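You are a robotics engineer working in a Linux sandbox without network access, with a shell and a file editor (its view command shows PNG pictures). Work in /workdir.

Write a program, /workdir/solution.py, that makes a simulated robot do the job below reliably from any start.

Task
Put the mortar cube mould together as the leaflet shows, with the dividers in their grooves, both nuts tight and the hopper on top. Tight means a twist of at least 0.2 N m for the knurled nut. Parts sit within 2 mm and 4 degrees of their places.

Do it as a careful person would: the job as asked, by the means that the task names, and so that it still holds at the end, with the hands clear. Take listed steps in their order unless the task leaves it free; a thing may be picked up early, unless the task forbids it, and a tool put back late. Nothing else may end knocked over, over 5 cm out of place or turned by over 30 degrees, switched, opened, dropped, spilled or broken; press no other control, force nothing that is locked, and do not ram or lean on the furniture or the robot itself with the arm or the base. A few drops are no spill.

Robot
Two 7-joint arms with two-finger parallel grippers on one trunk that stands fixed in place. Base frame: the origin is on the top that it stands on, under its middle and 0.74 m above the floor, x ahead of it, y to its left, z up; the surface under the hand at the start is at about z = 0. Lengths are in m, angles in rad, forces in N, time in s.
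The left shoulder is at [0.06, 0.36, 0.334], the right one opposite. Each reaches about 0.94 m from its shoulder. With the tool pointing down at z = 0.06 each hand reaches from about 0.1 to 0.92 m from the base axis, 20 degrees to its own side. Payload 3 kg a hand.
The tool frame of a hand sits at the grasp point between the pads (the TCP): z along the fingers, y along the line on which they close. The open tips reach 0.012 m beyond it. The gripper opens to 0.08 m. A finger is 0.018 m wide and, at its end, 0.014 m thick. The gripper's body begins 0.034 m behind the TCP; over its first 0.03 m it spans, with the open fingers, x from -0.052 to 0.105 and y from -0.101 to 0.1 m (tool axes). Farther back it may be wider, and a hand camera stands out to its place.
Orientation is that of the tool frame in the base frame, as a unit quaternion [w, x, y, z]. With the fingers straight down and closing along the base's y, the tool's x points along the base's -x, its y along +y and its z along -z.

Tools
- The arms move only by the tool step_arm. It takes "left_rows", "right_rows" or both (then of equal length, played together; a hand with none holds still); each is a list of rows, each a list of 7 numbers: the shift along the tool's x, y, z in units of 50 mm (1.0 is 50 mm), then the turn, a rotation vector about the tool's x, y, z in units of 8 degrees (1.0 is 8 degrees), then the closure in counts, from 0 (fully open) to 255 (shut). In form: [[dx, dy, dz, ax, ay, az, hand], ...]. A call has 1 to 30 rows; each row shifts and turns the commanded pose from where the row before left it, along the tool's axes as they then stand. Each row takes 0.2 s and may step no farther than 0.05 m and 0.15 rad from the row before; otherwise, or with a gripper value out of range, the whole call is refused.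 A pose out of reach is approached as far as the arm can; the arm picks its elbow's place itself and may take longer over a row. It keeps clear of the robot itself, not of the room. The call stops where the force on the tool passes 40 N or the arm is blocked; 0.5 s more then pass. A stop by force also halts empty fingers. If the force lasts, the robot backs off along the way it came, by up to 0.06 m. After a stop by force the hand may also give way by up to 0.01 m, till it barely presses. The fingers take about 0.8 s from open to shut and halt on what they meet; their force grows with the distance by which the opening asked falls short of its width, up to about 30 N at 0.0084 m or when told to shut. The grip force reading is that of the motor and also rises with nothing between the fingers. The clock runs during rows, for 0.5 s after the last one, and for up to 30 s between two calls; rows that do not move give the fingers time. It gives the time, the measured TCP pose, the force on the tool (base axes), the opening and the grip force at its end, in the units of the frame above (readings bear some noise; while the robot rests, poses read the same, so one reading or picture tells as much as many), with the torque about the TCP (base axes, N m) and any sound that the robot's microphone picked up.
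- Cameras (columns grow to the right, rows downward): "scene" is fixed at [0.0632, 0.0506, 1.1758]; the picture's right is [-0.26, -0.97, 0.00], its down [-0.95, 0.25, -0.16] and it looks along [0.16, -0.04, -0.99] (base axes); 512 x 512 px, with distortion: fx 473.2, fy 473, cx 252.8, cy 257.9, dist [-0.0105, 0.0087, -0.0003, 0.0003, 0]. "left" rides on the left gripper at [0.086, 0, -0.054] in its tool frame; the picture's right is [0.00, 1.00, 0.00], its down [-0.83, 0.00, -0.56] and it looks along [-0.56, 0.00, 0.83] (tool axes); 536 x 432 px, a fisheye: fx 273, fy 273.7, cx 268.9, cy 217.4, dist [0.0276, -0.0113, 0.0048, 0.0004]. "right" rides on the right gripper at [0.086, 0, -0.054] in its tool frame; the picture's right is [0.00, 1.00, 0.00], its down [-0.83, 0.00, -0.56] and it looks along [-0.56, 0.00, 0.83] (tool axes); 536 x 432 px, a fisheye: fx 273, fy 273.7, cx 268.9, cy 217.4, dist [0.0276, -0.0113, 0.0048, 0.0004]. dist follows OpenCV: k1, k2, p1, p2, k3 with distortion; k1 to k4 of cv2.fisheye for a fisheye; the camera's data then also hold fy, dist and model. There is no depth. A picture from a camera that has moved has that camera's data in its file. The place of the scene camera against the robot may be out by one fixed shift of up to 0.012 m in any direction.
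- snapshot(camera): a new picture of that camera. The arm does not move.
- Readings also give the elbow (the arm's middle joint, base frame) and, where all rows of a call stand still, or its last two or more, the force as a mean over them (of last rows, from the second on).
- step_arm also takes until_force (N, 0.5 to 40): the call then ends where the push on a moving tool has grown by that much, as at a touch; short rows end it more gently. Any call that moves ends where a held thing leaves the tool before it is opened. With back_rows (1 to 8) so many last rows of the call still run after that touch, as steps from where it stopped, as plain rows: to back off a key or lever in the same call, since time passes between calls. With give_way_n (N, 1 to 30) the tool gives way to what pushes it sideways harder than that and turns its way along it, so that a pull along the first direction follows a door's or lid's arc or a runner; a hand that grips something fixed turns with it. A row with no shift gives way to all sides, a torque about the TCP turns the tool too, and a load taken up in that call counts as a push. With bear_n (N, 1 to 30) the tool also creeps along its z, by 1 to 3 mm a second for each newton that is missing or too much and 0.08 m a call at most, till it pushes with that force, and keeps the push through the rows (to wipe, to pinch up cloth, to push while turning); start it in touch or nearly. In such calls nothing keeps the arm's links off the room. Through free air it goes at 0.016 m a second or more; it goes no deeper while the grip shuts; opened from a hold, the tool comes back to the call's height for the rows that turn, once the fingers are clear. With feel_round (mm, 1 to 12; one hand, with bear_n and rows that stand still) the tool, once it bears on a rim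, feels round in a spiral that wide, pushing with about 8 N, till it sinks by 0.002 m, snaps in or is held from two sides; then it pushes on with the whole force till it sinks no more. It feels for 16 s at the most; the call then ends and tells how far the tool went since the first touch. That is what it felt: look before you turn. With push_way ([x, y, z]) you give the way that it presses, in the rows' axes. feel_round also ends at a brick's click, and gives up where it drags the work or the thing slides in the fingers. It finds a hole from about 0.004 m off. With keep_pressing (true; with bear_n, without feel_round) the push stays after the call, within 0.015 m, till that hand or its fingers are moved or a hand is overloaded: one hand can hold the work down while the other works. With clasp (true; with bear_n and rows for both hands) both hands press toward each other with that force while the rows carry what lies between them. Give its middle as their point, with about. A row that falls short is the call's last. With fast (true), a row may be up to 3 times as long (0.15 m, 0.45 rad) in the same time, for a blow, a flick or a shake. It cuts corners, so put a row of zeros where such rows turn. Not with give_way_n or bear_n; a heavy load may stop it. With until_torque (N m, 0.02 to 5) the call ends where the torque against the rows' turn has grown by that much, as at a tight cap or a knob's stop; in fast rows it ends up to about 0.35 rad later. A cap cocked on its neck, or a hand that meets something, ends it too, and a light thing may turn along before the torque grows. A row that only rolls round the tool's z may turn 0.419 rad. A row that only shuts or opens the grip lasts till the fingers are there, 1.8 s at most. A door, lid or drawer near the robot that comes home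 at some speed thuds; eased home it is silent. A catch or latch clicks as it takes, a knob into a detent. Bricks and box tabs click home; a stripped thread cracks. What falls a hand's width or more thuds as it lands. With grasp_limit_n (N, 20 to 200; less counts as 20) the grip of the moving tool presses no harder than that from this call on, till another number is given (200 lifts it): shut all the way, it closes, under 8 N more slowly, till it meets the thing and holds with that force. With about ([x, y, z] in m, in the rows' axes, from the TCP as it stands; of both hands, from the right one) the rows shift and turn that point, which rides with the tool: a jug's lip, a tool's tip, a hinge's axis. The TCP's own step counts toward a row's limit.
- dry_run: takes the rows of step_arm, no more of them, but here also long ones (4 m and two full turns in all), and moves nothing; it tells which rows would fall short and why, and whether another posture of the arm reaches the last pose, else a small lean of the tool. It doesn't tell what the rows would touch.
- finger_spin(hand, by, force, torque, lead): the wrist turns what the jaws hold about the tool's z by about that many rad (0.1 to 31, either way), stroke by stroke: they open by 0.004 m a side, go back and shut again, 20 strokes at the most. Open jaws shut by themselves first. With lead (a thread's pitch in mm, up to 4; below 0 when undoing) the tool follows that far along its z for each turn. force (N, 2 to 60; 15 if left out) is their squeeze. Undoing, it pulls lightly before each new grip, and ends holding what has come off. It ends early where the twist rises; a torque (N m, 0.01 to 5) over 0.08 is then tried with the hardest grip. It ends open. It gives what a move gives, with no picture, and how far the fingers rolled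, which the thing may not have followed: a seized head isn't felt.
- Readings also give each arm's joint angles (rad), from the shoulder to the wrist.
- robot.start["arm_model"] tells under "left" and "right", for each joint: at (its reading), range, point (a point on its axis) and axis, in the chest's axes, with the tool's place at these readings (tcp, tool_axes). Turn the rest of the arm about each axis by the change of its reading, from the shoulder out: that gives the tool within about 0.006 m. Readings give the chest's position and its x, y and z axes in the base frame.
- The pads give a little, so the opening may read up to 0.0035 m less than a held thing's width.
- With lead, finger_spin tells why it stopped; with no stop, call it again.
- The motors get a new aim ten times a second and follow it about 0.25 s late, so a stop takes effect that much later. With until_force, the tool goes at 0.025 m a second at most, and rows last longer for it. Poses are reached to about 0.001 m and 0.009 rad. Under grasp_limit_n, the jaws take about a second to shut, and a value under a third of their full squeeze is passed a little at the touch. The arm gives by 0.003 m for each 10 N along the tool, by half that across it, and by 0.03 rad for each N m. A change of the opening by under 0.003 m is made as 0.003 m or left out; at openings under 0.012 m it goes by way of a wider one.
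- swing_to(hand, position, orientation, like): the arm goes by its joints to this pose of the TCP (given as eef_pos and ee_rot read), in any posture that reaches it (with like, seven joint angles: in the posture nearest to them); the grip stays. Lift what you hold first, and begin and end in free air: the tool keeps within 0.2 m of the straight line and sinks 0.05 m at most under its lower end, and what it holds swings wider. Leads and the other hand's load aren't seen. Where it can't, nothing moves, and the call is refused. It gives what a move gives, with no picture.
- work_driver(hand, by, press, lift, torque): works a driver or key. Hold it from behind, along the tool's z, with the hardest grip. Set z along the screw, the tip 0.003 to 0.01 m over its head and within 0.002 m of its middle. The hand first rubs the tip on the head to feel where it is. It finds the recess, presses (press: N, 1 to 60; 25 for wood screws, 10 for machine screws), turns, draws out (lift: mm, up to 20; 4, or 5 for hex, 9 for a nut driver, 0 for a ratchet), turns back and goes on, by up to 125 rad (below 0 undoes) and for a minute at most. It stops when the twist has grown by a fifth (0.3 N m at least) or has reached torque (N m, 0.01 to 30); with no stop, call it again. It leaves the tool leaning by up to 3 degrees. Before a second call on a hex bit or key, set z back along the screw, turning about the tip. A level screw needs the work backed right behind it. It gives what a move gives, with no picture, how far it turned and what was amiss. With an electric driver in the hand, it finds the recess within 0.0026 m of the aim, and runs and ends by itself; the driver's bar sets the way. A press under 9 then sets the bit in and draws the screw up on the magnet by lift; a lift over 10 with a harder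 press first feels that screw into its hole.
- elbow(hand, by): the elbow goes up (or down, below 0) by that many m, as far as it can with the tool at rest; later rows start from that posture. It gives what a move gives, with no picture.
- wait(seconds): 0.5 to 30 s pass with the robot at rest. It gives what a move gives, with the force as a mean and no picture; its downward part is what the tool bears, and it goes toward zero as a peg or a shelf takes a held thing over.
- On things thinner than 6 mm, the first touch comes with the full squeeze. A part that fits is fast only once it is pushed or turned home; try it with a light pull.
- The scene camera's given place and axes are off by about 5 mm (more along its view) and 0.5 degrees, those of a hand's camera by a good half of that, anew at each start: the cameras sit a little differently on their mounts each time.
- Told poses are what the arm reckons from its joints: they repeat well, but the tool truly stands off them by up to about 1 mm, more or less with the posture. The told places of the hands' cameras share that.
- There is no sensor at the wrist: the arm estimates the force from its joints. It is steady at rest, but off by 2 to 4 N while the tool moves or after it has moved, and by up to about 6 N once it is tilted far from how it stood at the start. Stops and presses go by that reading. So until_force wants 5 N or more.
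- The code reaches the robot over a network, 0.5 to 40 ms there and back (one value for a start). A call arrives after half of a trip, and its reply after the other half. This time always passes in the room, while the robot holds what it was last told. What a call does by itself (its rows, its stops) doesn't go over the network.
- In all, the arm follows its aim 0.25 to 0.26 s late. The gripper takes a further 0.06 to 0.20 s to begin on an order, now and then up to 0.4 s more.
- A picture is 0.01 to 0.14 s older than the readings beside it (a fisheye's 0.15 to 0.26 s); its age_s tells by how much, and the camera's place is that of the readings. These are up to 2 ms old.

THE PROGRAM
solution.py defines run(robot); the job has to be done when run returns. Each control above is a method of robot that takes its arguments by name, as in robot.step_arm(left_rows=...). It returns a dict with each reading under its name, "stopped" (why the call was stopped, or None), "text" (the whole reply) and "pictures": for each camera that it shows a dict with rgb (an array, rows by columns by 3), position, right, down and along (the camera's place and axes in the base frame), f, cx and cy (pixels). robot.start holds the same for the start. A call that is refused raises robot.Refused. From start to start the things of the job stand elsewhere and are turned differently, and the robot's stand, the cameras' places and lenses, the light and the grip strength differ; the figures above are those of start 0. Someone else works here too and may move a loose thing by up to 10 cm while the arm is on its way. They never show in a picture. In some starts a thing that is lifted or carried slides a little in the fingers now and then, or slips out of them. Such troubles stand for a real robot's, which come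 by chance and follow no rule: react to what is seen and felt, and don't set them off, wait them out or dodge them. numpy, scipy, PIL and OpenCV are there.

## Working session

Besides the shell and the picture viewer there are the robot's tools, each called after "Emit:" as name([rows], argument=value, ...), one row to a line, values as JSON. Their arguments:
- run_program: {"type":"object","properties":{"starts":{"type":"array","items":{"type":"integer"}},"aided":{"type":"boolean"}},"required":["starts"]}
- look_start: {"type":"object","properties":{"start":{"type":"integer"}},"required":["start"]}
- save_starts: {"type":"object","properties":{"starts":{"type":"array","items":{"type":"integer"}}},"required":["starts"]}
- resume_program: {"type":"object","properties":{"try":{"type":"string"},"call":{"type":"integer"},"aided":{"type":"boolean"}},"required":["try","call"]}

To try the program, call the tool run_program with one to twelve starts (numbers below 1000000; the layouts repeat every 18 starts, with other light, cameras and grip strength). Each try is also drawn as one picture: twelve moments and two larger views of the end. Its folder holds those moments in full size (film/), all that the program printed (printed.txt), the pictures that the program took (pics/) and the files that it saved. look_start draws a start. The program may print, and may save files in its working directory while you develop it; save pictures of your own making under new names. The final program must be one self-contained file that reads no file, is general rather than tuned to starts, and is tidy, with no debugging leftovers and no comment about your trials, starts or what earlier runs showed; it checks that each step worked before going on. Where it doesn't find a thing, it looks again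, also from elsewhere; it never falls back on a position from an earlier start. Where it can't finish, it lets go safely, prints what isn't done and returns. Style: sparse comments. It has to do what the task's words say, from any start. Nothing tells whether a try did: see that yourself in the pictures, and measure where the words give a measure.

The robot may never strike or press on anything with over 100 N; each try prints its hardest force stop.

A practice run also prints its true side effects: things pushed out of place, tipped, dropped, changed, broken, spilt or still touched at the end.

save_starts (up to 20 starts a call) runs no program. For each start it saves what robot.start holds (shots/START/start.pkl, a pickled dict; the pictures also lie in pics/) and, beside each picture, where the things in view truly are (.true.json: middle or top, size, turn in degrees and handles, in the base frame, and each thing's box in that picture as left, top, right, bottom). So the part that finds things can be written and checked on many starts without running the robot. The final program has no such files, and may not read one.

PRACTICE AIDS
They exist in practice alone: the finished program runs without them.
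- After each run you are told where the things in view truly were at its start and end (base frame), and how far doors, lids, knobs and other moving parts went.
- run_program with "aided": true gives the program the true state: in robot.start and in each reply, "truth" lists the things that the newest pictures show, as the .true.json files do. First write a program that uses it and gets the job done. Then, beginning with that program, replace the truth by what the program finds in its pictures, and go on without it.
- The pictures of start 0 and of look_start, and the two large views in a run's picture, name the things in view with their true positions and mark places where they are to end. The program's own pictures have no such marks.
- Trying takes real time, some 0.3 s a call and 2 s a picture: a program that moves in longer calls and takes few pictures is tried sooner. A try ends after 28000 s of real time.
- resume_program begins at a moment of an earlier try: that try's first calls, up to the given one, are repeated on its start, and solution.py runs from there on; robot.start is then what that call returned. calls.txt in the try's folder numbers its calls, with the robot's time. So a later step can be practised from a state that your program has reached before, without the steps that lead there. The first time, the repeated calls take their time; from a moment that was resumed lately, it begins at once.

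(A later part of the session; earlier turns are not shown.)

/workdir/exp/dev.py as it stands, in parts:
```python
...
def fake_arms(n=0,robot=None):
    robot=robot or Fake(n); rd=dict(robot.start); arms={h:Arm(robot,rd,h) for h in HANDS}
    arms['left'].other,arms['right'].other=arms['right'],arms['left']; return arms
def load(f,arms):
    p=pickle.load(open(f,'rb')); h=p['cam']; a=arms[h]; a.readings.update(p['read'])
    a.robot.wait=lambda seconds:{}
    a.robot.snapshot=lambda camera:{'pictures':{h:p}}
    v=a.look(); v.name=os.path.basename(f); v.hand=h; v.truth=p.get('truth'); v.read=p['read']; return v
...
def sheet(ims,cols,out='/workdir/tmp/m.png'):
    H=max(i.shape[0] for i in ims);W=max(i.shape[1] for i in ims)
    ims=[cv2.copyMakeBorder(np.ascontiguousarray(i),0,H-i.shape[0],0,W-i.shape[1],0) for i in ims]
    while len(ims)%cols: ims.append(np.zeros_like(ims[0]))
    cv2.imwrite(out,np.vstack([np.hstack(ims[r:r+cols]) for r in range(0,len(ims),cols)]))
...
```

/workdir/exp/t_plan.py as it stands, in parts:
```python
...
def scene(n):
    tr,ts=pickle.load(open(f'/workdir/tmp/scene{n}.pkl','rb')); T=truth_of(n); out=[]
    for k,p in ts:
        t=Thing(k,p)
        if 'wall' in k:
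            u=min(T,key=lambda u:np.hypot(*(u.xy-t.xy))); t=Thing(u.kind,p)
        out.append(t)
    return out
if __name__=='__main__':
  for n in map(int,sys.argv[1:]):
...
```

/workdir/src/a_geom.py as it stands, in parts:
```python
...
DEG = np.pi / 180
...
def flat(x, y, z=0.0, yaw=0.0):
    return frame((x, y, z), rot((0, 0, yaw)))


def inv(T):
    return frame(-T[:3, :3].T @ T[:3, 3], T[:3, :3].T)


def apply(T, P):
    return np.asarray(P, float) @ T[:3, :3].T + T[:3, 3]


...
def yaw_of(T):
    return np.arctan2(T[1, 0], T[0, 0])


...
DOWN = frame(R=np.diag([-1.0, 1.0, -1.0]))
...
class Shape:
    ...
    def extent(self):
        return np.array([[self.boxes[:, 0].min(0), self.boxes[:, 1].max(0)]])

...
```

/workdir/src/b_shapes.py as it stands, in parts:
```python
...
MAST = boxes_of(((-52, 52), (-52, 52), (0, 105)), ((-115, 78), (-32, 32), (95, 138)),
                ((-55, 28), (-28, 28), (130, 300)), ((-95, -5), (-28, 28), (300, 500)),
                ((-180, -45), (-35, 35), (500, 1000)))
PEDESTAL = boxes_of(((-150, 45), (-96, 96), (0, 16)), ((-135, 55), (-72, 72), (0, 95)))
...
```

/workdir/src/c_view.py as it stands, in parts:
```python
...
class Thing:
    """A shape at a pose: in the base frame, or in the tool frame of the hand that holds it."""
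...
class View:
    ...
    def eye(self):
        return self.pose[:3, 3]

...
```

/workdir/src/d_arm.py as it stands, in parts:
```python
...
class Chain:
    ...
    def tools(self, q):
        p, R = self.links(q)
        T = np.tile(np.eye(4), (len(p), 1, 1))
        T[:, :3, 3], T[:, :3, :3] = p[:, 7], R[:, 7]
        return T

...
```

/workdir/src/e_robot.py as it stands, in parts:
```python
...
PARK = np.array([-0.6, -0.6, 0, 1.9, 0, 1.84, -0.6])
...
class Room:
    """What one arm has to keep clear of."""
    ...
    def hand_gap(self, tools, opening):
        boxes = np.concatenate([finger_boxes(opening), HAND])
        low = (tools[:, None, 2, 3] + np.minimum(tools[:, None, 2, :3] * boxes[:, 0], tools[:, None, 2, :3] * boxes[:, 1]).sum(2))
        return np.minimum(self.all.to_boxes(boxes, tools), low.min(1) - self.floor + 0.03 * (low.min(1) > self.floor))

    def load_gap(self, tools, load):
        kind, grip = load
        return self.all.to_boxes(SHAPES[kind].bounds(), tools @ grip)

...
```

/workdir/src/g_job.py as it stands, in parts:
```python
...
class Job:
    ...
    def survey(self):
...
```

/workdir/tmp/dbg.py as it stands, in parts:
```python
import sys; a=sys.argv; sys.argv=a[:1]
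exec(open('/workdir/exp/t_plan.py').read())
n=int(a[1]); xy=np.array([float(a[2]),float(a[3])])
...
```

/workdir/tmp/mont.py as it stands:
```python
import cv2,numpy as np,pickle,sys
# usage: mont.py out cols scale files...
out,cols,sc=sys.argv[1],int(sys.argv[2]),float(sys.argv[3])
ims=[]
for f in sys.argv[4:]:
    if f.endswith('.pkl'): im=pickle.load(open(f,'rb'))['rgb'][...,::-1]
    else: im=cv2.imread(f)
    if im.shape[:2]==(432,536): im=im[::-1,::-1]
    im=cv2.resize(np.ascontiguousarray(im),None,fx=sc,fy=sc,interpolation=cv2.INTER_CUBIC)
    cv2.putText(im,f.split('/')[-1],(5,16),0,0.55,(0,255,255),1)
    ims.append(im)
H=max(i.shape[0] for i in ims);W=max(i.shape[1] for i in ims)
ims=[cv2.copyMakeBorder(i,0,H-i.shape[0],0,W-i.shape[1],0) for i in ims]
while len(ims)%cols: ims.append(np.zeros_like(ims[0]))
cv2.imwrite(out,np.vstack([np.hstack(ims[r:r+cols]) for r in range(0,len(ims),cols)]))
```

```bash
cd /workdir && grep -v '^snap' runs/009_start12/log.txt | grep -v ' wait ' | cut -c1-230 | head -150
```

```text
   1.3 step_arm left n=4 {} p=[482.4 443.2 360.4] F=[0.2, -0.9, 2.1] w=0.08
   2.2 step_arm right n=2 {} p=[616.7  40.4 360.6] F=[-0.1, 0.0, -1.3] w=0.08
   4.1 swing_to right n=0 {} p=[496.4 -36.  320.5] F=[1.1, 0.6, -0.4] w=0.08 J=[ 0.51 -0.    0.13  2.1   0.    1.04  0.02] dq=0.13
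   6.7 swing_to right n=0 {} p=[ 328.2 -544.1  617.2] F=[0.1, -0.8, -0.5] w=0.08 J=[-0.57 -0.6  -0.02  1.9  -0.01  1.84 -0.58] dq=0.03
   8.9 swing_to left n=0 {} p=[280.8 599.4 340. ] F=[-0.4, -1.6, -0.1] w=0.08 J=[-0.67 -0.39  0.05  2.44 -0.31  1.58 -0.56] dq=0.01
  10.6 swing_to right n=0 {} p=[ 328.7 -543.7  617. ] F=[0.9, -0.6, -0.5] w=0.08 J=[-0.56 -0.6  -0.02  1.9  -0.01  1.84 -0.58] dq=0.04
  12.2 swing_to left n=0 {} p=[421.2 420.  339.9] F=[0.4, -0.7, 0.5] w=0.08 J=[-0.13 -0.46 -0.01  2.48 -0.04  1.29 -0.13] dq=0.01
  14.0 swing_to right n=0 {} p=[ 328.7 -543.7  617. ] F=[0.2, -0.7, -1.2] w=0.08 J=[-0.56 -0.6  -0.02  1.9  -0.01  1.84 -0.58] dq=0.04
  15.9 swing_to left n=0 {} p=[450.4  99.  339.9] F=[1.3, -0.5, 1.9] w=0.08 J=[ 0.59 -0.16 -0.03  2.2   0.09  1.24  0.52] dq=0.02
  17.6 swing_to right n=0 {} p=[ 328.8 -543.6  617.1] F=[0.2, 0.1, -1.2] w=0.08 J=[-0.56 -0.6  -0.02  1.9  -0.01  1.84 -0.58] dq=0.04
  18.8 swing_to left n=0 {} p=[260.  119.7 339.7] F=[1.3, -1.2, 0.2] w=0.08 J=[ 0.86 -0.46 -0.19  2.5   0.29  1.55  0.64] dq=0.02
  21.7 swing_to left n=0 {} p=[401.9 319.6 474.4] F=[0.7, -0.8, 2.5] w=0.08 J=[ 0.13 -0.52 -0.1   2.19  0.14  1.7   0.01] dq=0.00
  23.5 swing_to left n=0 {} p=[329.5 544.5 616.8] F=[-0.1, -1.7, -1.4] w=0.08 J=[-0.57 -0.6  -0.02  1.9  -0.01  1.84 -0.58] dq=0.03
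  25.1 swing_to right n=0 {} p=[ 279.7 -599.7  339.8] F=[0.6, 1.2, -0.9] w=0.08 J=[-0.77 -0.39  0.13  2.44 -0.3   1.57 -0.58] dq=0.02
  27.6 swing_to left n=0 {} p=[329.1 543.4 616.2] F=[0.1, -1.1, -1.0] w=0.08 J=[-0.57 -0.6  -0.02  1.9  -0.01  1.84 -0.58] dq=0.03
  29.3 swing_to right n=0 {} p=[ 420.  -419.7  339.5] F=[0.7, -0.8, -1.1] w=0.08 J=[-0.14 -0.46 -0.01  2.49 -0.04  1.29 -0.13] dq=0.00
  31.1 swing_to left n=0 {} p=[329.1 543.5 616.1] F=[0.6, -1.1, -0.9] w=0.08 J=[-0.57 -0.6  -0.02  1.9  -0.01  1.84 -0.58] dq=0.03
  33.0 swing_to right n=0 {} p=[450.4 -99.7 339.5] F=[0.0, -0.5, -0.8] w=0.08 J=[ 0.61 -0.15 -0.05  2.2   0.09  1.25  0.52] dq=0.00
  34.7 swing_to left n=0 {} p=[328.9 544.3 616.2] F=[0.1, -0.4, -0.8] w=0.08 J=[-0.57 -0.6  -0.02  1.9  -0.01  1.84 -0.58] dq=0.03
  35.9 swing_to right n=0 {} p=[ 259.3 -119.9  340.2] F=[1.7, 0.4, -0.7] w=0.08 J=[ 0.85 -0.45 -0.18  2.49  0.29  1.56  0.63] dq=0.03
  42.6 swing_to left n=0 {} p=[328.9 544.1 616.2] F=[-0.2, -0.6, -0.4] w=0.08 J=[-0.57 -0.6  -0.02  1.9  -0.01  1.84 -0.58] dq=0.03
  45.2 swing_to right n=0 {} p=[260.4 211.6 189.4] F=[0.0, -1.0, -1.2] w=0.08 J=[ 1.71  0.39 -0.5   1.99  0.25  0.83  2.08] dq=0.53
  46.9 swing_to left n=0 {} p=[328.9 544.3 616.2] F=[0.2, -0.4, 0.4] w=0.08 J=[-0.57 -0.6  -0.02  1.9  -0.01  1.84 -0.58] dq=0.03
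  49.4 swing_to right n=0 {} p=[261.7 211.6 189.8] F=[0.7, -0.2, -0.4] w=0.08 J=[ 1.22  0.35  0.01  1.99 -0.01  0.81  0.74] dq=0.02
  51.1 swing_to left n=0 {} p=[328.9 544.3 616.2] F=[0.1, -0.5, 0.4] w=0.08 J=[-0.57 -0.6  -0.02  1.9  -0.01  1.84 -0.58] dq=0.03
  53.8 swing_to right n=0 {} p=[261.  211.9 189.5] F=[0.7, -1.1, -0.6] w=0.08 J=[ 1.13  0.35  0.1   1.99 -0.05  0.8  -0.72] dq=0.08
  55.5 swing_to left n=0 {} p=[328.9 544.3 616.2] F=[0.1, -0.5, 0.3] w=0.08 J=[-0.57 -0.6  -0.02  1.9  -0.01  1.84 -0.58] dq=0.03
  58.3 swing_to right n=0 {} p=[261.2 211.9 189.5] F=[0.1, -0.2, -0.3] w=0.08 J=[ 1.15  0.35  0.08  1.99 -0.04  0.8  -2.23] dq=0.05
  62.2 swing_to right n=0 {} p=[ 556.9 -199.1  436.1] F=[-0.5, -1.1, -1.3] w=0.08 J=[ 0.29 -0.13  0.03  1.95 -0.02  1.32 -1.41] dq=0.01
  64.2 swing_to right n=0 {} p=[ 328.8 -543.   616.8] F=[2.2, -1.0, 0.6] w=0.08 J=[-0.56 -0.6  -0.02  1.9  -0.01  1.84 -0.59] dq=0.04
  67.1 swing_to left n=0 {} p=[310.3 215.1 189.8] F=[-1.3, -1.7, 0.6] w=0.08 J=[-0.15 -0.78  0.87  3.    0.77  0.87 -2.21] dq=0.06
  69.6 swing_to right n=0 {} p=[ 329.1 -544.6  616.5] F=[0.5, -0.6, 0.0] w=0.08 J=[-0.56 -0.6  -0.02  1.9  -0.01  1.84 -0.59] dq=0.04
  72.3 swing_to left n=0 {} p=[310.3 215.1 189.7] F=[0.4, -1.4, -0.8] w=0.08 J=[-0.17 -0.78  0.89  2.99  0.79  0.89 -0.72] dq=0.04
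  74.0 swing_to right n=0 {} p=[ 329.  -543.6  616.7] F=[0.3, -0.3, -0.4] w=0.08 J=[-0.56 -0.6  -0.02  1.9  -0.01  1.84 -0.58] dq=0.04
  76.8 swing_to left n=0 {} p=[310.5 215.1 189.5] F=[-1.4, -2.6, 0.2] w=0.08 J=[-0.19 -0.8   0.91  2.99  0.8   0.9   0.77] dq=0.02
  78.5 swing_to right n=0 {} p=[ 329.  -543.6  616.7] F=[0.3, -0.3, -0.4] w=0.08 J=[-0.56 -0.6  -0.02  1.9  -0.01  1.84 -0.58] dq=0.04
  80.9 swing_to left n=0 {} p=[310.7 215.1 189.9] F=[0.5, -0.4, -0.2] w=0.08 J=[-0.42 -1.09  1.16  2.95  1.07  1.17  2.07] dq=0.27
# trim left [ 1.64  2.3  -0.76] [0.21 0.01 0.13]
# trim right [ 1.49  1.16 -3.33] [-0.07 -0.15 -0.05]
# things 20 cpu 15
## plan middle wall ('right', np.float64(0.1), array([0.25, 0.22]), 'grasp', '[ 0.  0. 34.] [0. 0. 0.]', 'seat', '[ 0.  0. 15.] [  0.   0. 180.]') cpu 0
  96.1 swing_to left n=0 {} p=[328.9 544.4 616.6] F=[0.7, -3.0, -0.9] w=0.08 J=[-0.55 -0.6  -0.03  1.9  -0.02  1.84 -0.58] dq=0.05
  98.9 swing_to right n=0 {} p=[ 576.3 -197.7  402.6] F=[0.5, -1.4, -0.5] w=0.08 J=[ 0.2  -0.06  0.13  1.96 -0.1   1.25 -0.38] dq=0.02
 101.6 swing_to right n=0 {} p=[251.6 215.6 119. ] F=[-0.2, -0.2, -0.9] w=0.08 J=[ 0.99  0.49  0.27  2.   -0.2   0.68 -0.17] dq=0.01
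 103.4 step_arm right n=1 {} p=[250.  216.3 119.2] F=[0.1, -0.7, -2.0] w=0.036
# confirm middle wall True [250.41 216.35   0.  ] [-0.    0.   89.02] [  0.98 913.73]
 107.4 step_arm right n=3 {'until_force': 9} p=[250.6 216.   59.2] F=[1.1, -0.2, -0.2] w=0.036
# confirm middle wall True [250.28 216.56   0.  ] [-0.    0.   89.03] [  0.96 877.02]
 109.9 step_arm right n=1 {'until_force': 9} p=[250.4 216.4  33.8] F=[0.2, -0.4, -0.1] w=0.036
# confirm middle wall True [250.34 216.46   0.  ] [-0.    0.   89.01] [  0.96 648.99]
 112.1 step_arm right n=1 {} p=[250.5 216.2  33.9] F=[0.1, -1.0, -0.2] w=0.0139
# feel middle wall [0.31 0.2  0.24] [-0.01  0.03 -0.02] [  0.96 619.57]
 114.4 step_arm right n=3 {} p=[249.8 216.5 118.6] F=[0.5, -0.8, -4.4] w=0.0139
 115.1 swing_to left n=0 {} p=[329.1 544.  616.6] F=[1.0, -3.2, -1.5] w=0.08 J=[-0.55 -0.6  -0.03  1.9  -0.02  1.84 -0.58] dq=0.05
 116.5 swing_to right n=0 {} p=[391.5 223.4 144.7] F=[-1.4, -0.6, -2.2] w=0.0139 J=[ 1.04  0.59  0.01  1.73 -0.01  0.82 -0.57] dq=0.02
# feel middle wall [ 0.01  0.28 -0.26] [-0.07  0.09 -0.03] [  0.92 624.41]
# sight [  1.   911.84] [390.77 223.58  -0.51] [ -0.07   0.06 -86.32] seat off [0. 0. 0.] [0. 0. 0.]
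# part in seat frame [-0.02 -0.18 96.55] [-0.32 -0.08  0.02] cpu 0.0
 119.2 step_arm right n=1 {'until_force': 9} p=[391.1 223.7 119.9] F=[0.7, -0.4, -2.8] w=0.0139
# feel middle wall [0.27 0.34 0.25] [-0.12 -0.04 -0.03] [  0.92 625.53]
# sight [  0.98 851.3 ] [390.87 223.57   0.05] [ -0.08  -0.01 -86.35] seat off [0. 0. 0.] [0. 0. 0.]
# part in seat frame [ 0.2   0.17 71.11] [0.16 0.06 0.04] cpu 0.1
 121.1 step_arm right n=1 {'until_force': 9} p=[391.2 223.6 112.3] F=[-0.4, -1.3, -3.6] w=0.0139
# feel middle wall [0.05 0.08 0.2 ] [-0.09 -0.1  -0.02] [  0.93 621.99]
# sight [  0.93 853.6 ] [391.08 223.57   0.02] [ -0.     0.02 -86.4 ] seat off [0. 0. 0.] [0. 0. 0.]
# part in seat frame [ 0.01  0.27 63.68] [0.23 0.06 0.1 ] cpu 0.0
 123.4 step_arm right n=4 {'until_force': 7} p=[391.  223.4 105.7] F=[1.8, -0.5, -3.0] w=0.0139
 126.5 step_arm right n=13 {'until_force': 15} p=[391.5 224.   48.7] F=[-1.0, -1.6, 2.9] w=0.0139
# feel middle wall [0.35 0.22 0.11] [-0.12 -0.25 -0.02] [  0.95 608.69]
# sight [  0.96 816.87] [390.65 223.6   -0.22] [ -0.04  -0.08 -86.25] seat off [0. 0. 0.] [0. 0. 0.]
# part in seat frame [ 0.68 -0.37  0.03] [ 0.07 -0.33 -0.21] cpu 0.1
 129.1 step_arm right n=1 {} p=[391.2 223.7  48.7] F=[-0.3, -1.2, -0.3] w=0.036
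 130.2 step_arm right n=3 {} p=[391.2 223.  116.8] F=[-0.2, -0.5, -1.6] w=0.036
# sight [   0.95 1785.59] [390.81 223.75  -0.23] [ -0.03   0.   -86.38] seat off [0. 0. 0.] [0. 0. 0.]
## plan side wall ('left', np.float64(0.1), array([ 0.22, -0.16]), 'grasp', '[ 0.  0. 32.] [0. 0. 0.]', 'seat', '[ 0. 54. 15.] [  0.   0. 180.]') cpu 0
 133.4 swing_to right n=0 {} p=[ 614.  -233.7  421.9] F=[-0.1, 0.0, -1.6] w=0.036 J=[ 0.28  0.02 -0.05  1.81 -0.01  1.31 -0.58] dq=0.07
 135.5 swing_to right n=0 {} p=[ 328.8 -543.6  616.5] F=[0.8, 0.0, -0.3] w=0.036 J=[-0.57 -0.6  -0.02  1.9  -0.01  1.84 -0.59] dq=0.03
 138.1 swing_to left n=0 {} p=[548.2 188.9 388.8] F=[-0.4, -2.5, 1.2] w=0.08 J=[ 0.3  -0.13  0.04  2.07 -0.02  1.2  -1.93] dq=0.03
 140.7 swing_to left n=0 {} p=[ 220.2 -161.9  116.5] F=[-2.1, -1.2, 0.0] w=0.08 J=[ 1.14  0.34  0.13  2.24 -0.08  0.57 -3.25] dq=0.06
 141.8 step_arm left n=1 {} p=[ 220.7 -161.6  116.5] F=[-1.5, -1.0, 0.1] w=0.0363
# confirm side wall True [ 220.75 -160.55    0.  ] [-0.    0.   97.99] [  0.99 868.22]
 145.8 step_arm left n=3 {'until_force': 9} p=[ 220.9 -160.7   57.2] F=[-0.7, -0.3, -0.7] w=0.0363
# confirm side wall True [ 221.08 -160.15    0.  ] [-0.    0.   97.94] [  0.98 785.35]
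 148.3 step_arm left n=1 {'until_force': 9} p=[ 221.2 -160.7   32.1] F=[-0.9, -2.2, 1.0] w=0.0363
# confirm side wall True [ 220.82 -159.92    0.  ] [-0.    0.   97.95] [  0.99 525.23]
 150.5 step_arm left n=1 {} p=[ 221.4 -160.4   31.9] F=[-0.8, -1.6, 1.1] w=0.0139
# feel side wall [0.4  0.11 0.29] [ 0.04  0.16 -0.03] [  0.95 504.99]
 152.6 step_arm left n=3 {} p=[ 220.8 -160.7  117.1] F=[0.6, -3.4, -2.9] w=0.0139
 153.3 swing_to right n=0 {} p=[ 328.7 -543.6  616.4] F=[1.1, 0.0, -0.5] w=0.036 J=[-0.57 -0.6  -0.02  1.9  -0.01  1.84 -0.58] dq=0.03
 154.6 swing_to left n=0 {} p=[ 220.5 -160.4  236.7] F=[-0.1, -2.5, -2.8] w=0.0139 J=[ 1.06  0.11  0.21  2.19 -0.03  0.84 -3.28] dq=0.03
 162.4 swing_to left n=0 {} p=[444.7 227.5 154.8] F=[0.7, -1.6, -2.2] w=0.0139 J=[ 0.84 -0.09 -0.53  2.7  -0.09  0.52  2.02] dq=0.07
 163.5 swing_to left n=0 {} p=[444.3 227.   95.4] F=[1.0, -2.5, -2.6] w=0.0139 J=[ 0.86  0.13 -0.48  2.7   0.18  0.33  1.84] dq=0.01
# feel side wall [ 0.03 -0.12 -0.33] [ 0.01 -0.19  0.  ] [  0.92 522.03]
# sight [   0.93 1759.19] [391.38 223.92  -0.35] [ -0.06   0.01 -86.39] seat off [0. 0. 0.] [0. 0. 0.]
# part in seat frame [-0.16  1.02 48.76] [-0.03 -0.23  0.2 ] cpu 0.1
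 166.1 step_arm left n=1 {'until_force': 9} p=[444.9 227.3  69.7] F=[-0.3, -0.2, -2.8] w=0.0139
# feel side wall [0.17 0.01 0.32] [-0.03  0.06 -0.  ] [  0.88 483.03]
# sight [   0.89 1913.64] [390.69 224.31  -0.49] [ -0.15   0.02 -86.36] seat off [0. 0. 0.] [0. 0. 0.]
# part in seat frame [-0.25 -0.11 23.81] [-0.15 -0.19  0.17] cpu 0.1
 168.0 step_arm left n=1 {'until_force': 9} p=[444.8 227.8  62.1] F=[-1.2, -1.3, -3.2] w=0.0139
# feel side wall [0.18 0.05 0.33] [-0.04  0.06 -0.03] [  0.91 511.34]
# sight [   0.87 1831.12] [391.77 223.78   0.35] [ -0.04  -0.24 -86.28] seat off [0. 0. 0.] [0. 0. 0.]
# part in seat frame [ 0.66  1.01 14.96] [ 0.07 -0.29  0.06] cpu 0.1
 170.4 step_arm left n=4 {'until_force': 7} p=[445.2 227.   56.4] F=[-1.9, -2.1, -3.6] w=0.0139
 171.5 step_arm left n=3 {'until_force': 15} p=[445.4 227.6  46.7] F=[-3.6, -1.5, 4.8] w=0.0139
# feel side wall [ 0.08 -0.16  0.7 ] [-0.02 -0.16  0.04] [  0.9  505.84]
# sight [   0.87 1687.59] [391.66 223.93   0.36] [ -0.01  -0.2  -86.31] seat off [0. 0. 0.] [0. 0. 0.]
# part in seat frame [ 0.25 -0.14 -0.07] [-0.06 -0.29  0.  ] cpu 0.1
 174.1 step_arm left n=1 {} p=[445.4 227.6  46.8] F=[-0.7, -2.3, -0.2] w=0.036
 175.2 step_arm left n=3 {} p=[444.9 227.  114.1] F=[-0.3, -2.4, -0.4] w=0.036
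# sight [   0.93 2821.05] [391.47 223.75   0.71] [ -0.12  -0.16 -86.31] seat off [0. 0. 0.] [0. 0. 0.]
## plan side wall ('left', np.float64(2.8), array([0.17, 0.56]), 'grasp', '[ 0.  0. 32.] [0. 0. 0.]', 'seat', '[  0. -54.  15.] [0. 0. 0.]') cpu 1
 177.8 swing_to right n=0 {} p=[ 328.7 -543.5  616.4] F=[0.7, 0.0, -0.6] w=0.036 J=[-0.57 -0.6  -0.02  1.9  -0.01  1.84 -0.58] dq=0.03
 178.9 swing_to left n=0 {} p=[445.3 227.7 174. ] F=[-1.6, -1.2, -0.3] w=0.036 J=[ 0.84 -0.15 -0.53  2.7  -0.14  0.58  2.07] dq=0.04
 181.8 swing_to left n=0 {} p=[580.6 518.4 320.4] F=[0.7, -1.8, -1.7] w=0.036 J=[-0.06  0.   -0.23  2.1  -0.    1.04  0.4 ] dq=0.23
 183.9 swing_to left n=0 {} p=[571.6 612.  245.4] F=[0.5, -0.8, -1.5] w=0.036 J=[-0.89  0.08  0.39  2.31  0.9   0.52 -0.18] dq=0.09
 186.2 swing_to left n=0 {} p=[374.5 708.4 162.6] F=[-1.9, -0.7, -0.3] w=0.036 J=[-1.8   0.13  1.1   2.54  1.74  0.03 -0.67] dq=0.09
 188.4 swing_to left n=0 {} p=[171.3 561.8 147. ] F=[-0.4, -2.9, 0.2] w=0.036 J=[-2.76  0.32  1.9   2.76  2.54 -0.56 -1.14] dq=0.13
 189.6 swing_to left n=0 {} p=[171.2 561.9 116.8] F=[0.3, -1.9, 1.3] w=0.036 J=[-2.44  0.26  1.57  2.76  2.52 -0.46 -1.12] dq=0.02
# confirm side wall True [170.79 562.58   0.  ] [ -0.     0.   133.47] [  0.98 867.81]
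 193.6 step_arm left n=3 {'until_force': 9} p=[170.5 562.7  56.3] F=[0.4, -0.9, 0.7] w=0.036
# confirm side wall True [170.47 563.02   0.  ] [ -0.     0.   133.46] [  0.97 802.74]
 196.2 step_arm left n=1 {'until_force': 9} p=[170.4 563.1  32. ] F=[0.4, 0.7, 2.0] w=0.036
# confirm side wall True [170.69 563.15   0.  ] [ -0.     0.   133.59] [  0.89 551.24]
 198.3 step_arm left n=1 {} p=[170.4 563.2  31.9] F=[0.7, 1.5, 2.1] w=0.0139
# feel side wall [-0.21 -0.08  0.67] [ 0.03 -0.22  0.05] [  0.97 510.44]
 201.0 step_arm left n=3 {} p=[170.3 562.5 117.6] F=[-1.4, -3.8, -4.1] w=0.0139
 201.7 swing_to right n=0 {} p=[ 328.8 -543.6  616.4] F=[1.0, 0.0, -1.0] w=0.036 J=[-0.57 -0.6  -0.02  1.9  -0.01  1.84 -0.58] dq=0.03
 204.3 swing_to left n=0 {} p=[418.6 657.9 124.4] F=[-2.6, -0.4, -3.5] w=0.0139 J=[-1.32  0.26  0.79  2.5   1.69 -0.09 -0.89] dq=0.02
 207.0 swing_to left n=0 {} p=[662.2 512.1 240.9] F=[-13.4, -0.7, -8.2] w=0.0139 J=[-0.22  0.2   0.01  2.21  1.02  0.29 -0.86] dq=0.01
 208.6 swing_to left n=0 {} p=[530.3 290.5 284.6] F=[1.6, 0.1, -2.1] w=0.0139 J=[ 0.34 -0.26 -0.24  2.56  0.32  0.61 -0.8 ] dq=0.00
 210.2 swing_to left n=0 {} p=[336.7 220.4 245.2] F=[1.3, -2.9, -2.2] w=0.0139 J=[ 0.88 -0.7  -0.46  2.9  -0.36  0.92 -0.76] dq=0.03
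 211.9 swing_to left n=0 {} p=[337.1 220.   95.4] F=[-1.0, -1.8, -3.8] w=0.0139 J=[ 1.01 -0.11 -0.62  2.99 -0.26  0.25 -0.86] dq=0.02
# feel side wall [ 0.61  0.05 -0.89] [-0.   -2.95  0.34] [  0.6 508.9]
# sight [   0.86 2827.36] [391.6  223.49   0.67] [  0.2   -0.2  -86.23] seat off [0. 0. 0.] [0. 0. 0.]
# part in seat frame [ 0.43 -0.36 47.19] [-0.42 -2.94  0.4 ] cpu 0.1
 214.4 step_arm left n=1 {'until_force': 9} p=[337.  219.2  71.6] F=[0.1, -1.3, -2.5] w=0.0139
# feel side wall [ 2.84 -0.21 -0.02] [ 0.07 -8.11  0.21] [  0.87 527.79]
# sight [   0.86 2981.47] [391.47 223.36   0.5 ] [  0.13  -0.24 -86.2 ] seat off [0. 0. 0.] [0. 0. 0.]
# part in seat frame [ 1.76 -0.3  24.31] [ 0.3  -5.21 -0.3 ] cpu 0.1
 216.3 step_arm left n=1 {'until_force': 9} p=[338.1 218.2  63.5] F=[-0.8, -2.3, -1.6] w=0.0139
# feel side wall [ 3.73 -0.01  0.9 ] [ 0.03 -8.84  0.13] [  0.92 502.4 ]
# sight [   0.84 3076.54] [391.38 223.13   0.48] [  0.13  -0.15 -86.21] seat off [0. 0. 0.] [0. 0. 0.]
# part in seat frame [ 0.94  0.77 16.97] [ 0.17 -0.96 -0.28] cpu 0.1
 218.7 step_arm left n=4 {'until_force': 7} p=[337.4 218.7  55.5] F=[-1.5, -0.3, -2.8] w=0.0139
 219.8 step_arm left n=3 {'until_force': 15} p=[337.2 218.6  46.8] F=[-4.4, 1.0, 5.5] w=0.0139
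# feel side wall [3.6  0.11 1.66] [ 0.02 -9.51  0.02] [  0.89 542.98]
# sight [   0.84 2172.1 ] [391.13 223.42   0.75] [  0.    -0.13 -86.23] seat off [0. 0. 0.] [0. 0. 0.]
# part in seat frame [ 0.31 -0.03  0.6 ] [-0.12 -0.66 -0.25] cpu 0.1
 222.3 step_arm left n=1 {} p=[337.2 218.6  46.8] F=[-1.8, -2.0, -0.6] w=0.036
```

```bash
cd /workdir && grep -E '^(## plan|# part|# feel)|until_force|stopped|REFUSED' runs/009_start12/log.txt | awk 'NR>62' | grep -E '## plan|# part|stopped|REFUSED' | cut -c1-200 | head -90; tail -25 runs/009_start12/log.txt | cut -c1-260
```

```text
# part in seat frame [ 0.17 -0.25 -0.44] [-0.09 -0.48  0.03] cpu 0.1
## plan divider ('right', np.float64(0.8), array([ 0.32, -0.05]), 'grasp', '[ 0.  0. 36.] [  0.   0. 180.]', 'seat', '[24. 27. 15.] [ 0.  0. 90.]') cpu 2
# part in seat frame [ 0.01 -0.21 74.38] [ 0.26 -0.05  0.05] cpu 0.1
# part in seat frame [-0.15  0.28 49.82] [ 0.24 -0.48 -0.06] cpu 0.1
# part in seat frame [-0.79  0.15 42.32] [0.19 0.67 0.04] cpu 0.1
# part in seat frame [-0.77 -0.46 -1.04] [-0.06 -0.14 -0.12] cpu 0.1
## plan divider ('right', np.float64(0.8), array([ 0.32, -0.02]), 'grasp', '[ 0.  0. 36.] [0. 0. 0.]', 'seat', '[-72.  27.  15.] [ -0.  -0. -90.]') cpu 1
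# part in seat frame [ 1.07  0.3  74.55] [ 0.07 -0.06  0.53] cpu 0.1
# part in seat frame [ 0.4   0.08 49.86] [ 0.08 -0.09 -0.09] cpu 0.1
# part in seat frame [ 0.43  0.19 43.06] [-0.09 -0.39 -0.08] cpu 0.1
# part in seat frame [ 0.97 -0.23 -1.18] [-0.14  0.14  0.39] cpu 0.1
## plan divider ('left', np.float64(0.0), array([0.31, 0.02]), 'grasp', '[ 0.  0. 36.] [0. 0. 0.]', 'seat', '[-24.  27.  15.] [ -0.  -0. -90.]') cpu 0
# part in seat frame [-1.53 -0.26 75.5 ] [-0.14  0.5  -0.18] cpu 0.1
# part in seat frame [-0.09  0.12 50.26] [-0.01  0.01 -0.38] cpu 0.1
# part in seat frame [ 0.83 -0.06 42.58] [-0.1  -0.36  0.31] cpu 0.1
# part in seat frame [-0.59  0.62  0.76] [-0.16 -1.02  0.09] cpu 0.1
## plan divider ('left', np.float64(1.1), array([0.37, 0.51]), 'grasp', '[ 0.  0. 36.] [0. 0. 0.]', 'seat', '[ 72. -27.  15.] [ 0.  0. 90.]') cpu 1
# part in seat frame [ 0.49  0.37 74.19] [-0.08 -0.62  0.28] cpu 0.1
# part in seat frame [-0.81 -0.1  50.14] [ 0.04 -0.14 -0.32] cpu 0.1
# part in seat frame [-0.12  0.24 42.73] [ 0.07 -0.25 -0.01] cpu 0.1
# part in seat frame [ 0.89 -0.13 -0.06] [-0.01 -0.94  0.08] cpu 0.1
## plan divider ('left', np.float64(1.5), array([0.36, 0.47]), 'grasp', '[ 0.  0. 36.] [0. 0. 0.]', 'seat', '[ 24. -27.  15.] [ 0.  0. 90.]') cpu 1
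# part in seat frame [ 0.58  0.17 74.12] [ 0.08  0.32 -0.23] cpu 0.1
# part in seat frame [-0.63  0.24 50.39] [ 0.18  0.26 -0.3 ] cpu 0.1
# part in seat frame [ 0.21  0.4  42.85] [-0.34 -0.08 -0.02] cpu 0.1
 432.2 step_arm left n=8 {'until_force': 15} p=[366.3 198.   50.8] F=[-0.2, -1.9, 1.4] w=0.0077 | stopped in row 8 (left hand): the force on the tool changed by as much as was asked; the commanded pos
# part in seat frame [ 0.51 -0.39 -0.89] [-0.12 -0.24  0.13] cpu 0.1
## plan divider ('left', np.float64(1.9), array([0.36, 0.43]), 'grasp', '[ 0.  0. 36.] [0. 0. 0.]', 'seat', '[-24. -27.  15.] [ 0.  0. 90.]') cpu 1
# part in seat frame [-2.64  0.1  73.46] [ 0.08 -0.65  0.21] cpu 0.1
# part in seat frame [ 0.04  0.02 48.88] [-0.19 -0.3  -0.08] cpu 0.1
# part in seat frame [-2.92 -1.33 45.37] [-0.21  0.4   0.5 ] cpu 0.1
# part in seat frame [-0.01 -0.09  0.42] [-0.08 -1.12  0.66] cpu 0.1
## plan divider ('left', np.float64(2.3), array([0.36, 0.39]), 'grasp', '[ 0.  0. 36.] [0. 0. 0.]', 'seat', '[-72. -27.  15.] [ 0.  0. 90.]') cpu 0
# part in seat frame [ 1.8  15.23 74.83] [-0.02 -0.18  2.36] cpu 0.1
# part in seat frame [ 4.73 11.82 49.98] [ 0.28 -0.06  0.05] cpu 0.1
# part in seat frame [ 9.32  9.38 42.21] [ 0.39  0.07 -2.2 ] cpu 0.1
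 494.2 step_arm left n=11 {'until_force': 7} p=[350.3 244.8  90.8] F=[1.0, -1.8, 0.9] w=0.0077 | stopped in row 9 (left hand): the force on the tool changed by as much as was asked; the commanded pose
# part in seat frame [28.69  5.04 39.  ] [ 0.15  0.07 -8.33] cpu 0.1
# part in seat frame [122.14   1.32  40.9 ] [ -0.27   0.03 -32.74] cpu 0.1
 501.8 step_arm left n=30 {'until_force': 7} p=[323.5 216.9  90.8] F=[0.5, -1.3, 0.6] w=0.0077 | stopped in row 21 (left hand): the force on the tool changed by as much as was asked; the commanded pos
# part in seat frame [907.18   0.13  39.53] [ -0.71  -0.4  -94.26] cpu 0.1
# part in seat frame [24251.62     0.      39.91] [  -0.12   -0.01 -151.79] cpu 0.0
 530.2 step_arm left n=30 {'until_force': 7} p=[549.9 329.6  91.7] F=[-0.7, -1.1, 0.5] w=0.0077 | stopped in row 24 (left hand): the force on the tool changed by as much as was asked; the commanded po
# part in seat frame [16556230.39        0.         37.9 ] [  0.55  -0.52 132.73] cpu 0.0
 532.2 step_arm left n=30 {} p=[585.2 332.3  93.9] F=[-3.1, 0.6, 0.1] w=0.0077 | stops so far: 1, the hardest at 42 N / stopped in row 3 (left hand): the force on the tool passed its limit at 42 N (th
 501.8 step_arm left n=30 {'until_force': 7} p=[323.5 216.9  90.8] F=[0.5, -1.3, 0.6] w=0.0077 | stopped in row 21 (left hand): the force on the tool changed by as much as was asked; the commanded pose now lies on the row's line, as far along as the tool got
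 502.8 wait left n=0 {'seconds': 0.5} p=[324.4 217.1  90.7] F=[-1.2, -2.3, 4.5] w=0.0077
snap s115 left
# feel divider [ 0.21 -0.08  0.15] [-0.02 -0.14 -0.22] [  0.77 322.22]
# sight [  0.35 601.42] [394.32 228.64  -0.21] [-0.   -0.   18.42] seat off [-720.05   71.31   -0.04] [-0.    0.   -5.66]
# part in seat frame [907.18   0.13  39.53] [ -0.71  -0.4  -94.26] cpu 0.1
 504.1 step_arm left n=4 {} p=[298.4 159.9  92.1] F=[0.7, -0.1, -0.7] w=0.0077
 505.1 wait left n=0 {'seconds': 0.5} p=[298.4 160.1  92.3] F=[0.9, 0.1, -0.6] w=0.0077
snap s116 left
# feel divider [ 0.55  0.04 -0.16] [ 0.02 -0.34 -0.18] [  0.69 302.14]
# sight [0. 0.] [394.32 228.64   0.  ] [ -0.    0.  102.3] seat off [-22713.82   2251.74      0.  ] [-0.    0.   -5.66]
# part in seat frame [24251.62     0.      39.91] [  -0.12   -0.01 -151.79] cpu 0.0
 511.9 step_arm left n=30 {'until_force': 7} p=[365.8 205.   92.1] F=[0.1, 1.2, -0.5] w=0.0077
 518.4 step_arm left n=30 {'until_force': 7} p=[434.  250.1  92.2] F=[-2.1, -1.1, -0.7] w=0.0077
 524.9 step_arm left n=30 {'until_force': 7} p=[501.2 295.3  91.6] F=[-2.6, -1.0, -1.3] w=0.0077
 530.2 step_arm left n=30 {'until_force': 7} p=[549.9 329.6  91.7] F=[-0.7, -1.1, 0.5] w=0.0077 | stopped in row 24 (left hand): the force on the tool changed by as much as was asked; the commanded pose now lies on the row's line, as far along as the tool got
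 531.2 wait left n=0 {'seconds': 0.5} p=[550.  329.5  91.7] F=[-0.8, -0.8, 0.6] w=0.0077
snap s117 left
# feel divider [ 1.25 -0.14 -0.42] [ 0.01 -0.65 -0.09] [  0.82 338.27]
# sight [0. 0.] [394.32 228.64   0.  ] [   0.      0.   -173.36] seat off [-16454463.02   1631214.06         0.  ] [ -0.  -0. 180.]
# part in seat frame [16556230.39        0.         37.9 ] [  0.55  -0.52 132.73] cpu 0.0
 532.2 step_arm left n=30 {} p=[585.2 332.3  93.9] F=[-3.1, 0.6, 0.1] w=0.0077 | stops so far: 1, the hardest at 42 N / stopped in row 3 (left hand): the force on the tool passed its limit at 42 N (the readings are from after the stop); the commanded pose is n
 533.2 wait left n=0 {'seconds': 0.5} p=[586.7 330.   94.4] F=[-1.9, 0.2, 3.4] w=0.0077 | stops so far: 1, the hardest at 42 N
snap s118 left
# feel divider [ 1.26 -0.1  -0.49] [ 0.03 -0.69  0.02] [  0.85 328.54]
```

```bash
cd /workdir && ls runs/009_start12 | grep -v pkl; ls runs/009_start12/film; python - <<'E'
exec(open('/workdir/exp/dev.py').read())
tr,ts=pickle.load(open('runs/009_start12/survey.pkl','rb'))
for k,p,h,s in ts: print(k,np.round(p[:3,3]*1e3),round(yaw_of(p)/DEG,1))
import json
for c in ('scene','left','right'):
    for t in json.load(open(f'/workdir/shots/12/pics/000_{c}.true.json'))['things']:
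        if t['name'] in('leaflet',): print(c,t)
E
```

```text
calls.txt
film
film.png
log.txt
pics
printed.txt
solution.py
00_0s.png
01_24s.png
02_49s.png
03_78s.png
04_113s.png
05_141s.png
06_182s.png
07_227s.png
08_283s.png
09_367s.png
10_453s.png
11_533s.png
leaflet [552. 213.  -0.] 5.7
base [391. 224.   0.] -86.3
hopper [ 508. -117.    0.] 10.3
rack [317. -36.   0.] 4.2
rack [363. 450.   0.] -7.4
side wall [171. 562.   0.] 133.4
middle wall [251. 216.   0.] 89.1
side wall [ 221. -161.    0.] 97.9
clamp bar [129. 222.   0.] 3.6
clamp bar [523. 516.  -0.] -53.5
nut [449. 416.   0.] 72.0
nut [427. 592.   0.] 72.0
divider [322. -92.   6.] 4.3
divider [313.  21.   6.] 4.1
divider [365. 469.   6.] -7.7
divider [319. -54.   6.] 4.5
divider [316. -16.   6.] 4.4
divider [370. 507.   6.] -7.1
divider [355. 394.   6.] -6.1
divider [360. 432.   6.] -7.5
```

```bash
cd /workdir && python - <<'E'
exec(open('/workdir/exp/dev.py').read())
arms=fake_arms(12)
tr,ts=pickle.load(open('runs/009_start12/survey.pkl','rb'))
things=[Thing(k,p) for k,p,h,s in ts]
a=arms['left']
q=np.array([-0.22,0.2,0.01,2.21,1.02,0.29,-0.86])
T=a.chain.tools(q)[0]; print(T)
g=flat(0,0,.032)@DOWN
W=T@inv(g)
c=apply(W,np.array([(x,y,z) for x in(-.109,.109) for y in(-.007,.007) for z in(0,.04)]))
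L=things[0].pose
print(apply(inv(L),c)*1e3)
room=Room(a,things,0,PARK)
print(room.load_gap(T[None],('side wall',inv(g))), room.hand_gap(T[None],.014))
E
python tmp/mont.py tmp/m.png 2 0.6 runs/009_start12/film/06_182s.png runs/009_start12/film/07_227s.png
```

```text
[[-0.8  -0.19  0.57  0.66]
 [-0.31  0.94 -0.13  0.51]
 [-0.51 -0.28 -0.81  0.24]
 [ 0.    0.    0.    1.  ]]
[[ 67.87 247.29 159.39]
 [ 45.76 254.69 191.89]
 [ 66.57 260.67 155.46]
 [ 44.46 268.06 187.96]
 [248.4  297.58 270.77]
 [226.29 304.97 303.27]
 [247.1  310.95 266.84]
 [224.98 318.35 299.34]]
[-0.05] [0.03]
```

View /workdir/tmp/m.png

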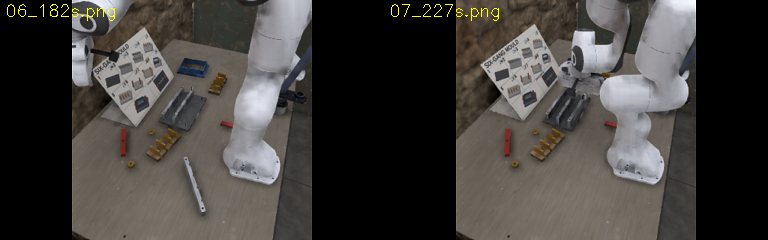

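```bash
cd /workdir && cat tmp/dbg.py; cat > tmp/top.py <<'E'
exec(open('/workdir/exp/t_plan.py').read().split("if __name__")[0])
import matplotlib; matplotlib.use('Agg'); import matplotlib.pyplot as plt
ns=list(map(int,sys.argv[1:])); cols=min(5,len(ns)); rows=-(-len(ns)//cols)
fig,ax=plt.subplots(rows,cols,figsize=(3.9*cols,2.6*rows),squeeze=False)
def draw(a,boxes,T,c,fill=False):
    for b in boxes:
        P=apply(T,[(b[0,0],b[0,1],0),(b[1,0],b[0,1],0),(b[1,0],b[1,1],0),(b[0,0],b[1,1],0)])
        a.fill(-P[:,1],P[:,0],color=c,fill=fill,lw=.7)
for a,n in zip(ax.ravel(),ns):
    for t in scene(n): draw(a,t.shape.extent(),t.pose,{'middle wall':'k','side wall':'m','base':'g','leaflet':'c','clamp bar':'r','hopper':'b'}.get(t.kind,'y'),'wall' in t.kind)
    draw(a,MAST[:3],np.eye(4),'gray')
    for y in(.36,-.36): draw(a,PEDESTAL,flat(.06,y),'gray')
    a.set_aspect(1); a.set_xlim(-.75,.75); a.set_ylim(-.15,.8); a.set_title(str(n),fontsize=8,pad=1); a.tick_params(labelsize=6)
plt.tight_layout(pad=.2); plt.savefig('/workdir/tmp/m.png',dpi=90)
E
python tmp/top.py 0 1 2 3 4 5 8 14 15 16 2>&1 | tail -3
```

```text
import sys; a=sys.argv; sys.argv=a[:1]
exec(open('/workdir/exp/t_plan.py').read())
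n=int(a[1]); xy=np.array([float(a[2]),float(a[3])])
arms=fake_arms(n); things=scene(n)
for b in arms.values():
    b.readings[b.hand+'_joint angles']=list(PARK); b.readings[b.hand+'_eef_pos']=list(b.chain.tools(PARK)[0][:3,3])
t=min([t for t in things if t.kind!='rack'],key=lambda t:np.hypot(*(t.xy-xy))); print(t.kind,t.xy,yaw_of(t.pose)/DEG)
rooms={h:Room(b,[u for u in things if u is not t]) for h,b in arms.items()}
for x in (-90,-65,-45,-20,0,20,45,65,90):
    line=f'{x:4d} '
    for yaw in (0,180):
        for p in (0,10,20,32,45):
            g=flat(x*MM,0,.034,yaw*DEG)@DOWN@pitched(p*DEG); c=''
            for h in HANDS:
                r=Reach(rooms[h],t.kind,t.pose,g,.05); c+='-' if r.opening is None else 'x' if r.q is None else str(min(9,int(r.cost)))
            line+=c+' '
        line+='| '
    print(line)
    import matplotlib; matplotlib.use('Agg'); import matplotlib.pyplot as plt
    ^^^^^^^^^^^^^^^^^
ModuleNotFoundError: No module named 'matplotlib'
```

```bash
cd /workdir && cat > tmp/top.py <<'E'
exec(open('/workdir/exp/t_plan.py').read().split("if __name__")[0])
S=260
def top(things,title=''):
    im=np.full((int(.95*S),int(1.5*S),3),255,np.uint8)
    def draw(boxes,T,c,fill=False):
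        for b in boxes:
            P=apply(T,[(b[0,0],b[0,1],0),(b[1,0],b[0,1],0),(b[1,0],b[1,1],0),(b[0,0],b[1,1],0)])
            uv=np.rint(np.c_[.75-P[:,1],.8-P[:,0]]*S*8).astype(np.int32)
            (cv2.fillPoly(im,[uv],c,cv2.LINE_AA,3) if fill else cv2.polylines(im,[uv],True,c,1,cv2.LINE_AA,3))
    for t in things: draw(t.shape.extent(),t.pose,{'middle wall':(0,0,0),'side wall':(200,0,200),'base':(0,150,0),'leaflet':(200,200,0),'clamp bar':(0,0,255),'hopper':(255,0,0)}.get(t.kind,(0,160,200)),'wall' in t.kind)
    draw(MAST[:3],np.eye(4),(128,)*3)
    for y in(.36,-.36): draw(PEDESTAL,flat(.06,y),(128,)*3)
    cv2.putText(im,title,(4,14),0,.5,(0,0,0)); im[:,-1]=im[-1]=0
    return im
if __name__=='__main__':
    sheet([top(scene(int(n)),n) for n in sys.argv[1:]],4)
E
python tmp/top.py 0 1 2 3 4 5 7 8 9 10 11 13 14 15 16 17 2>&1 | tail -3
```

```text
(no output)
```

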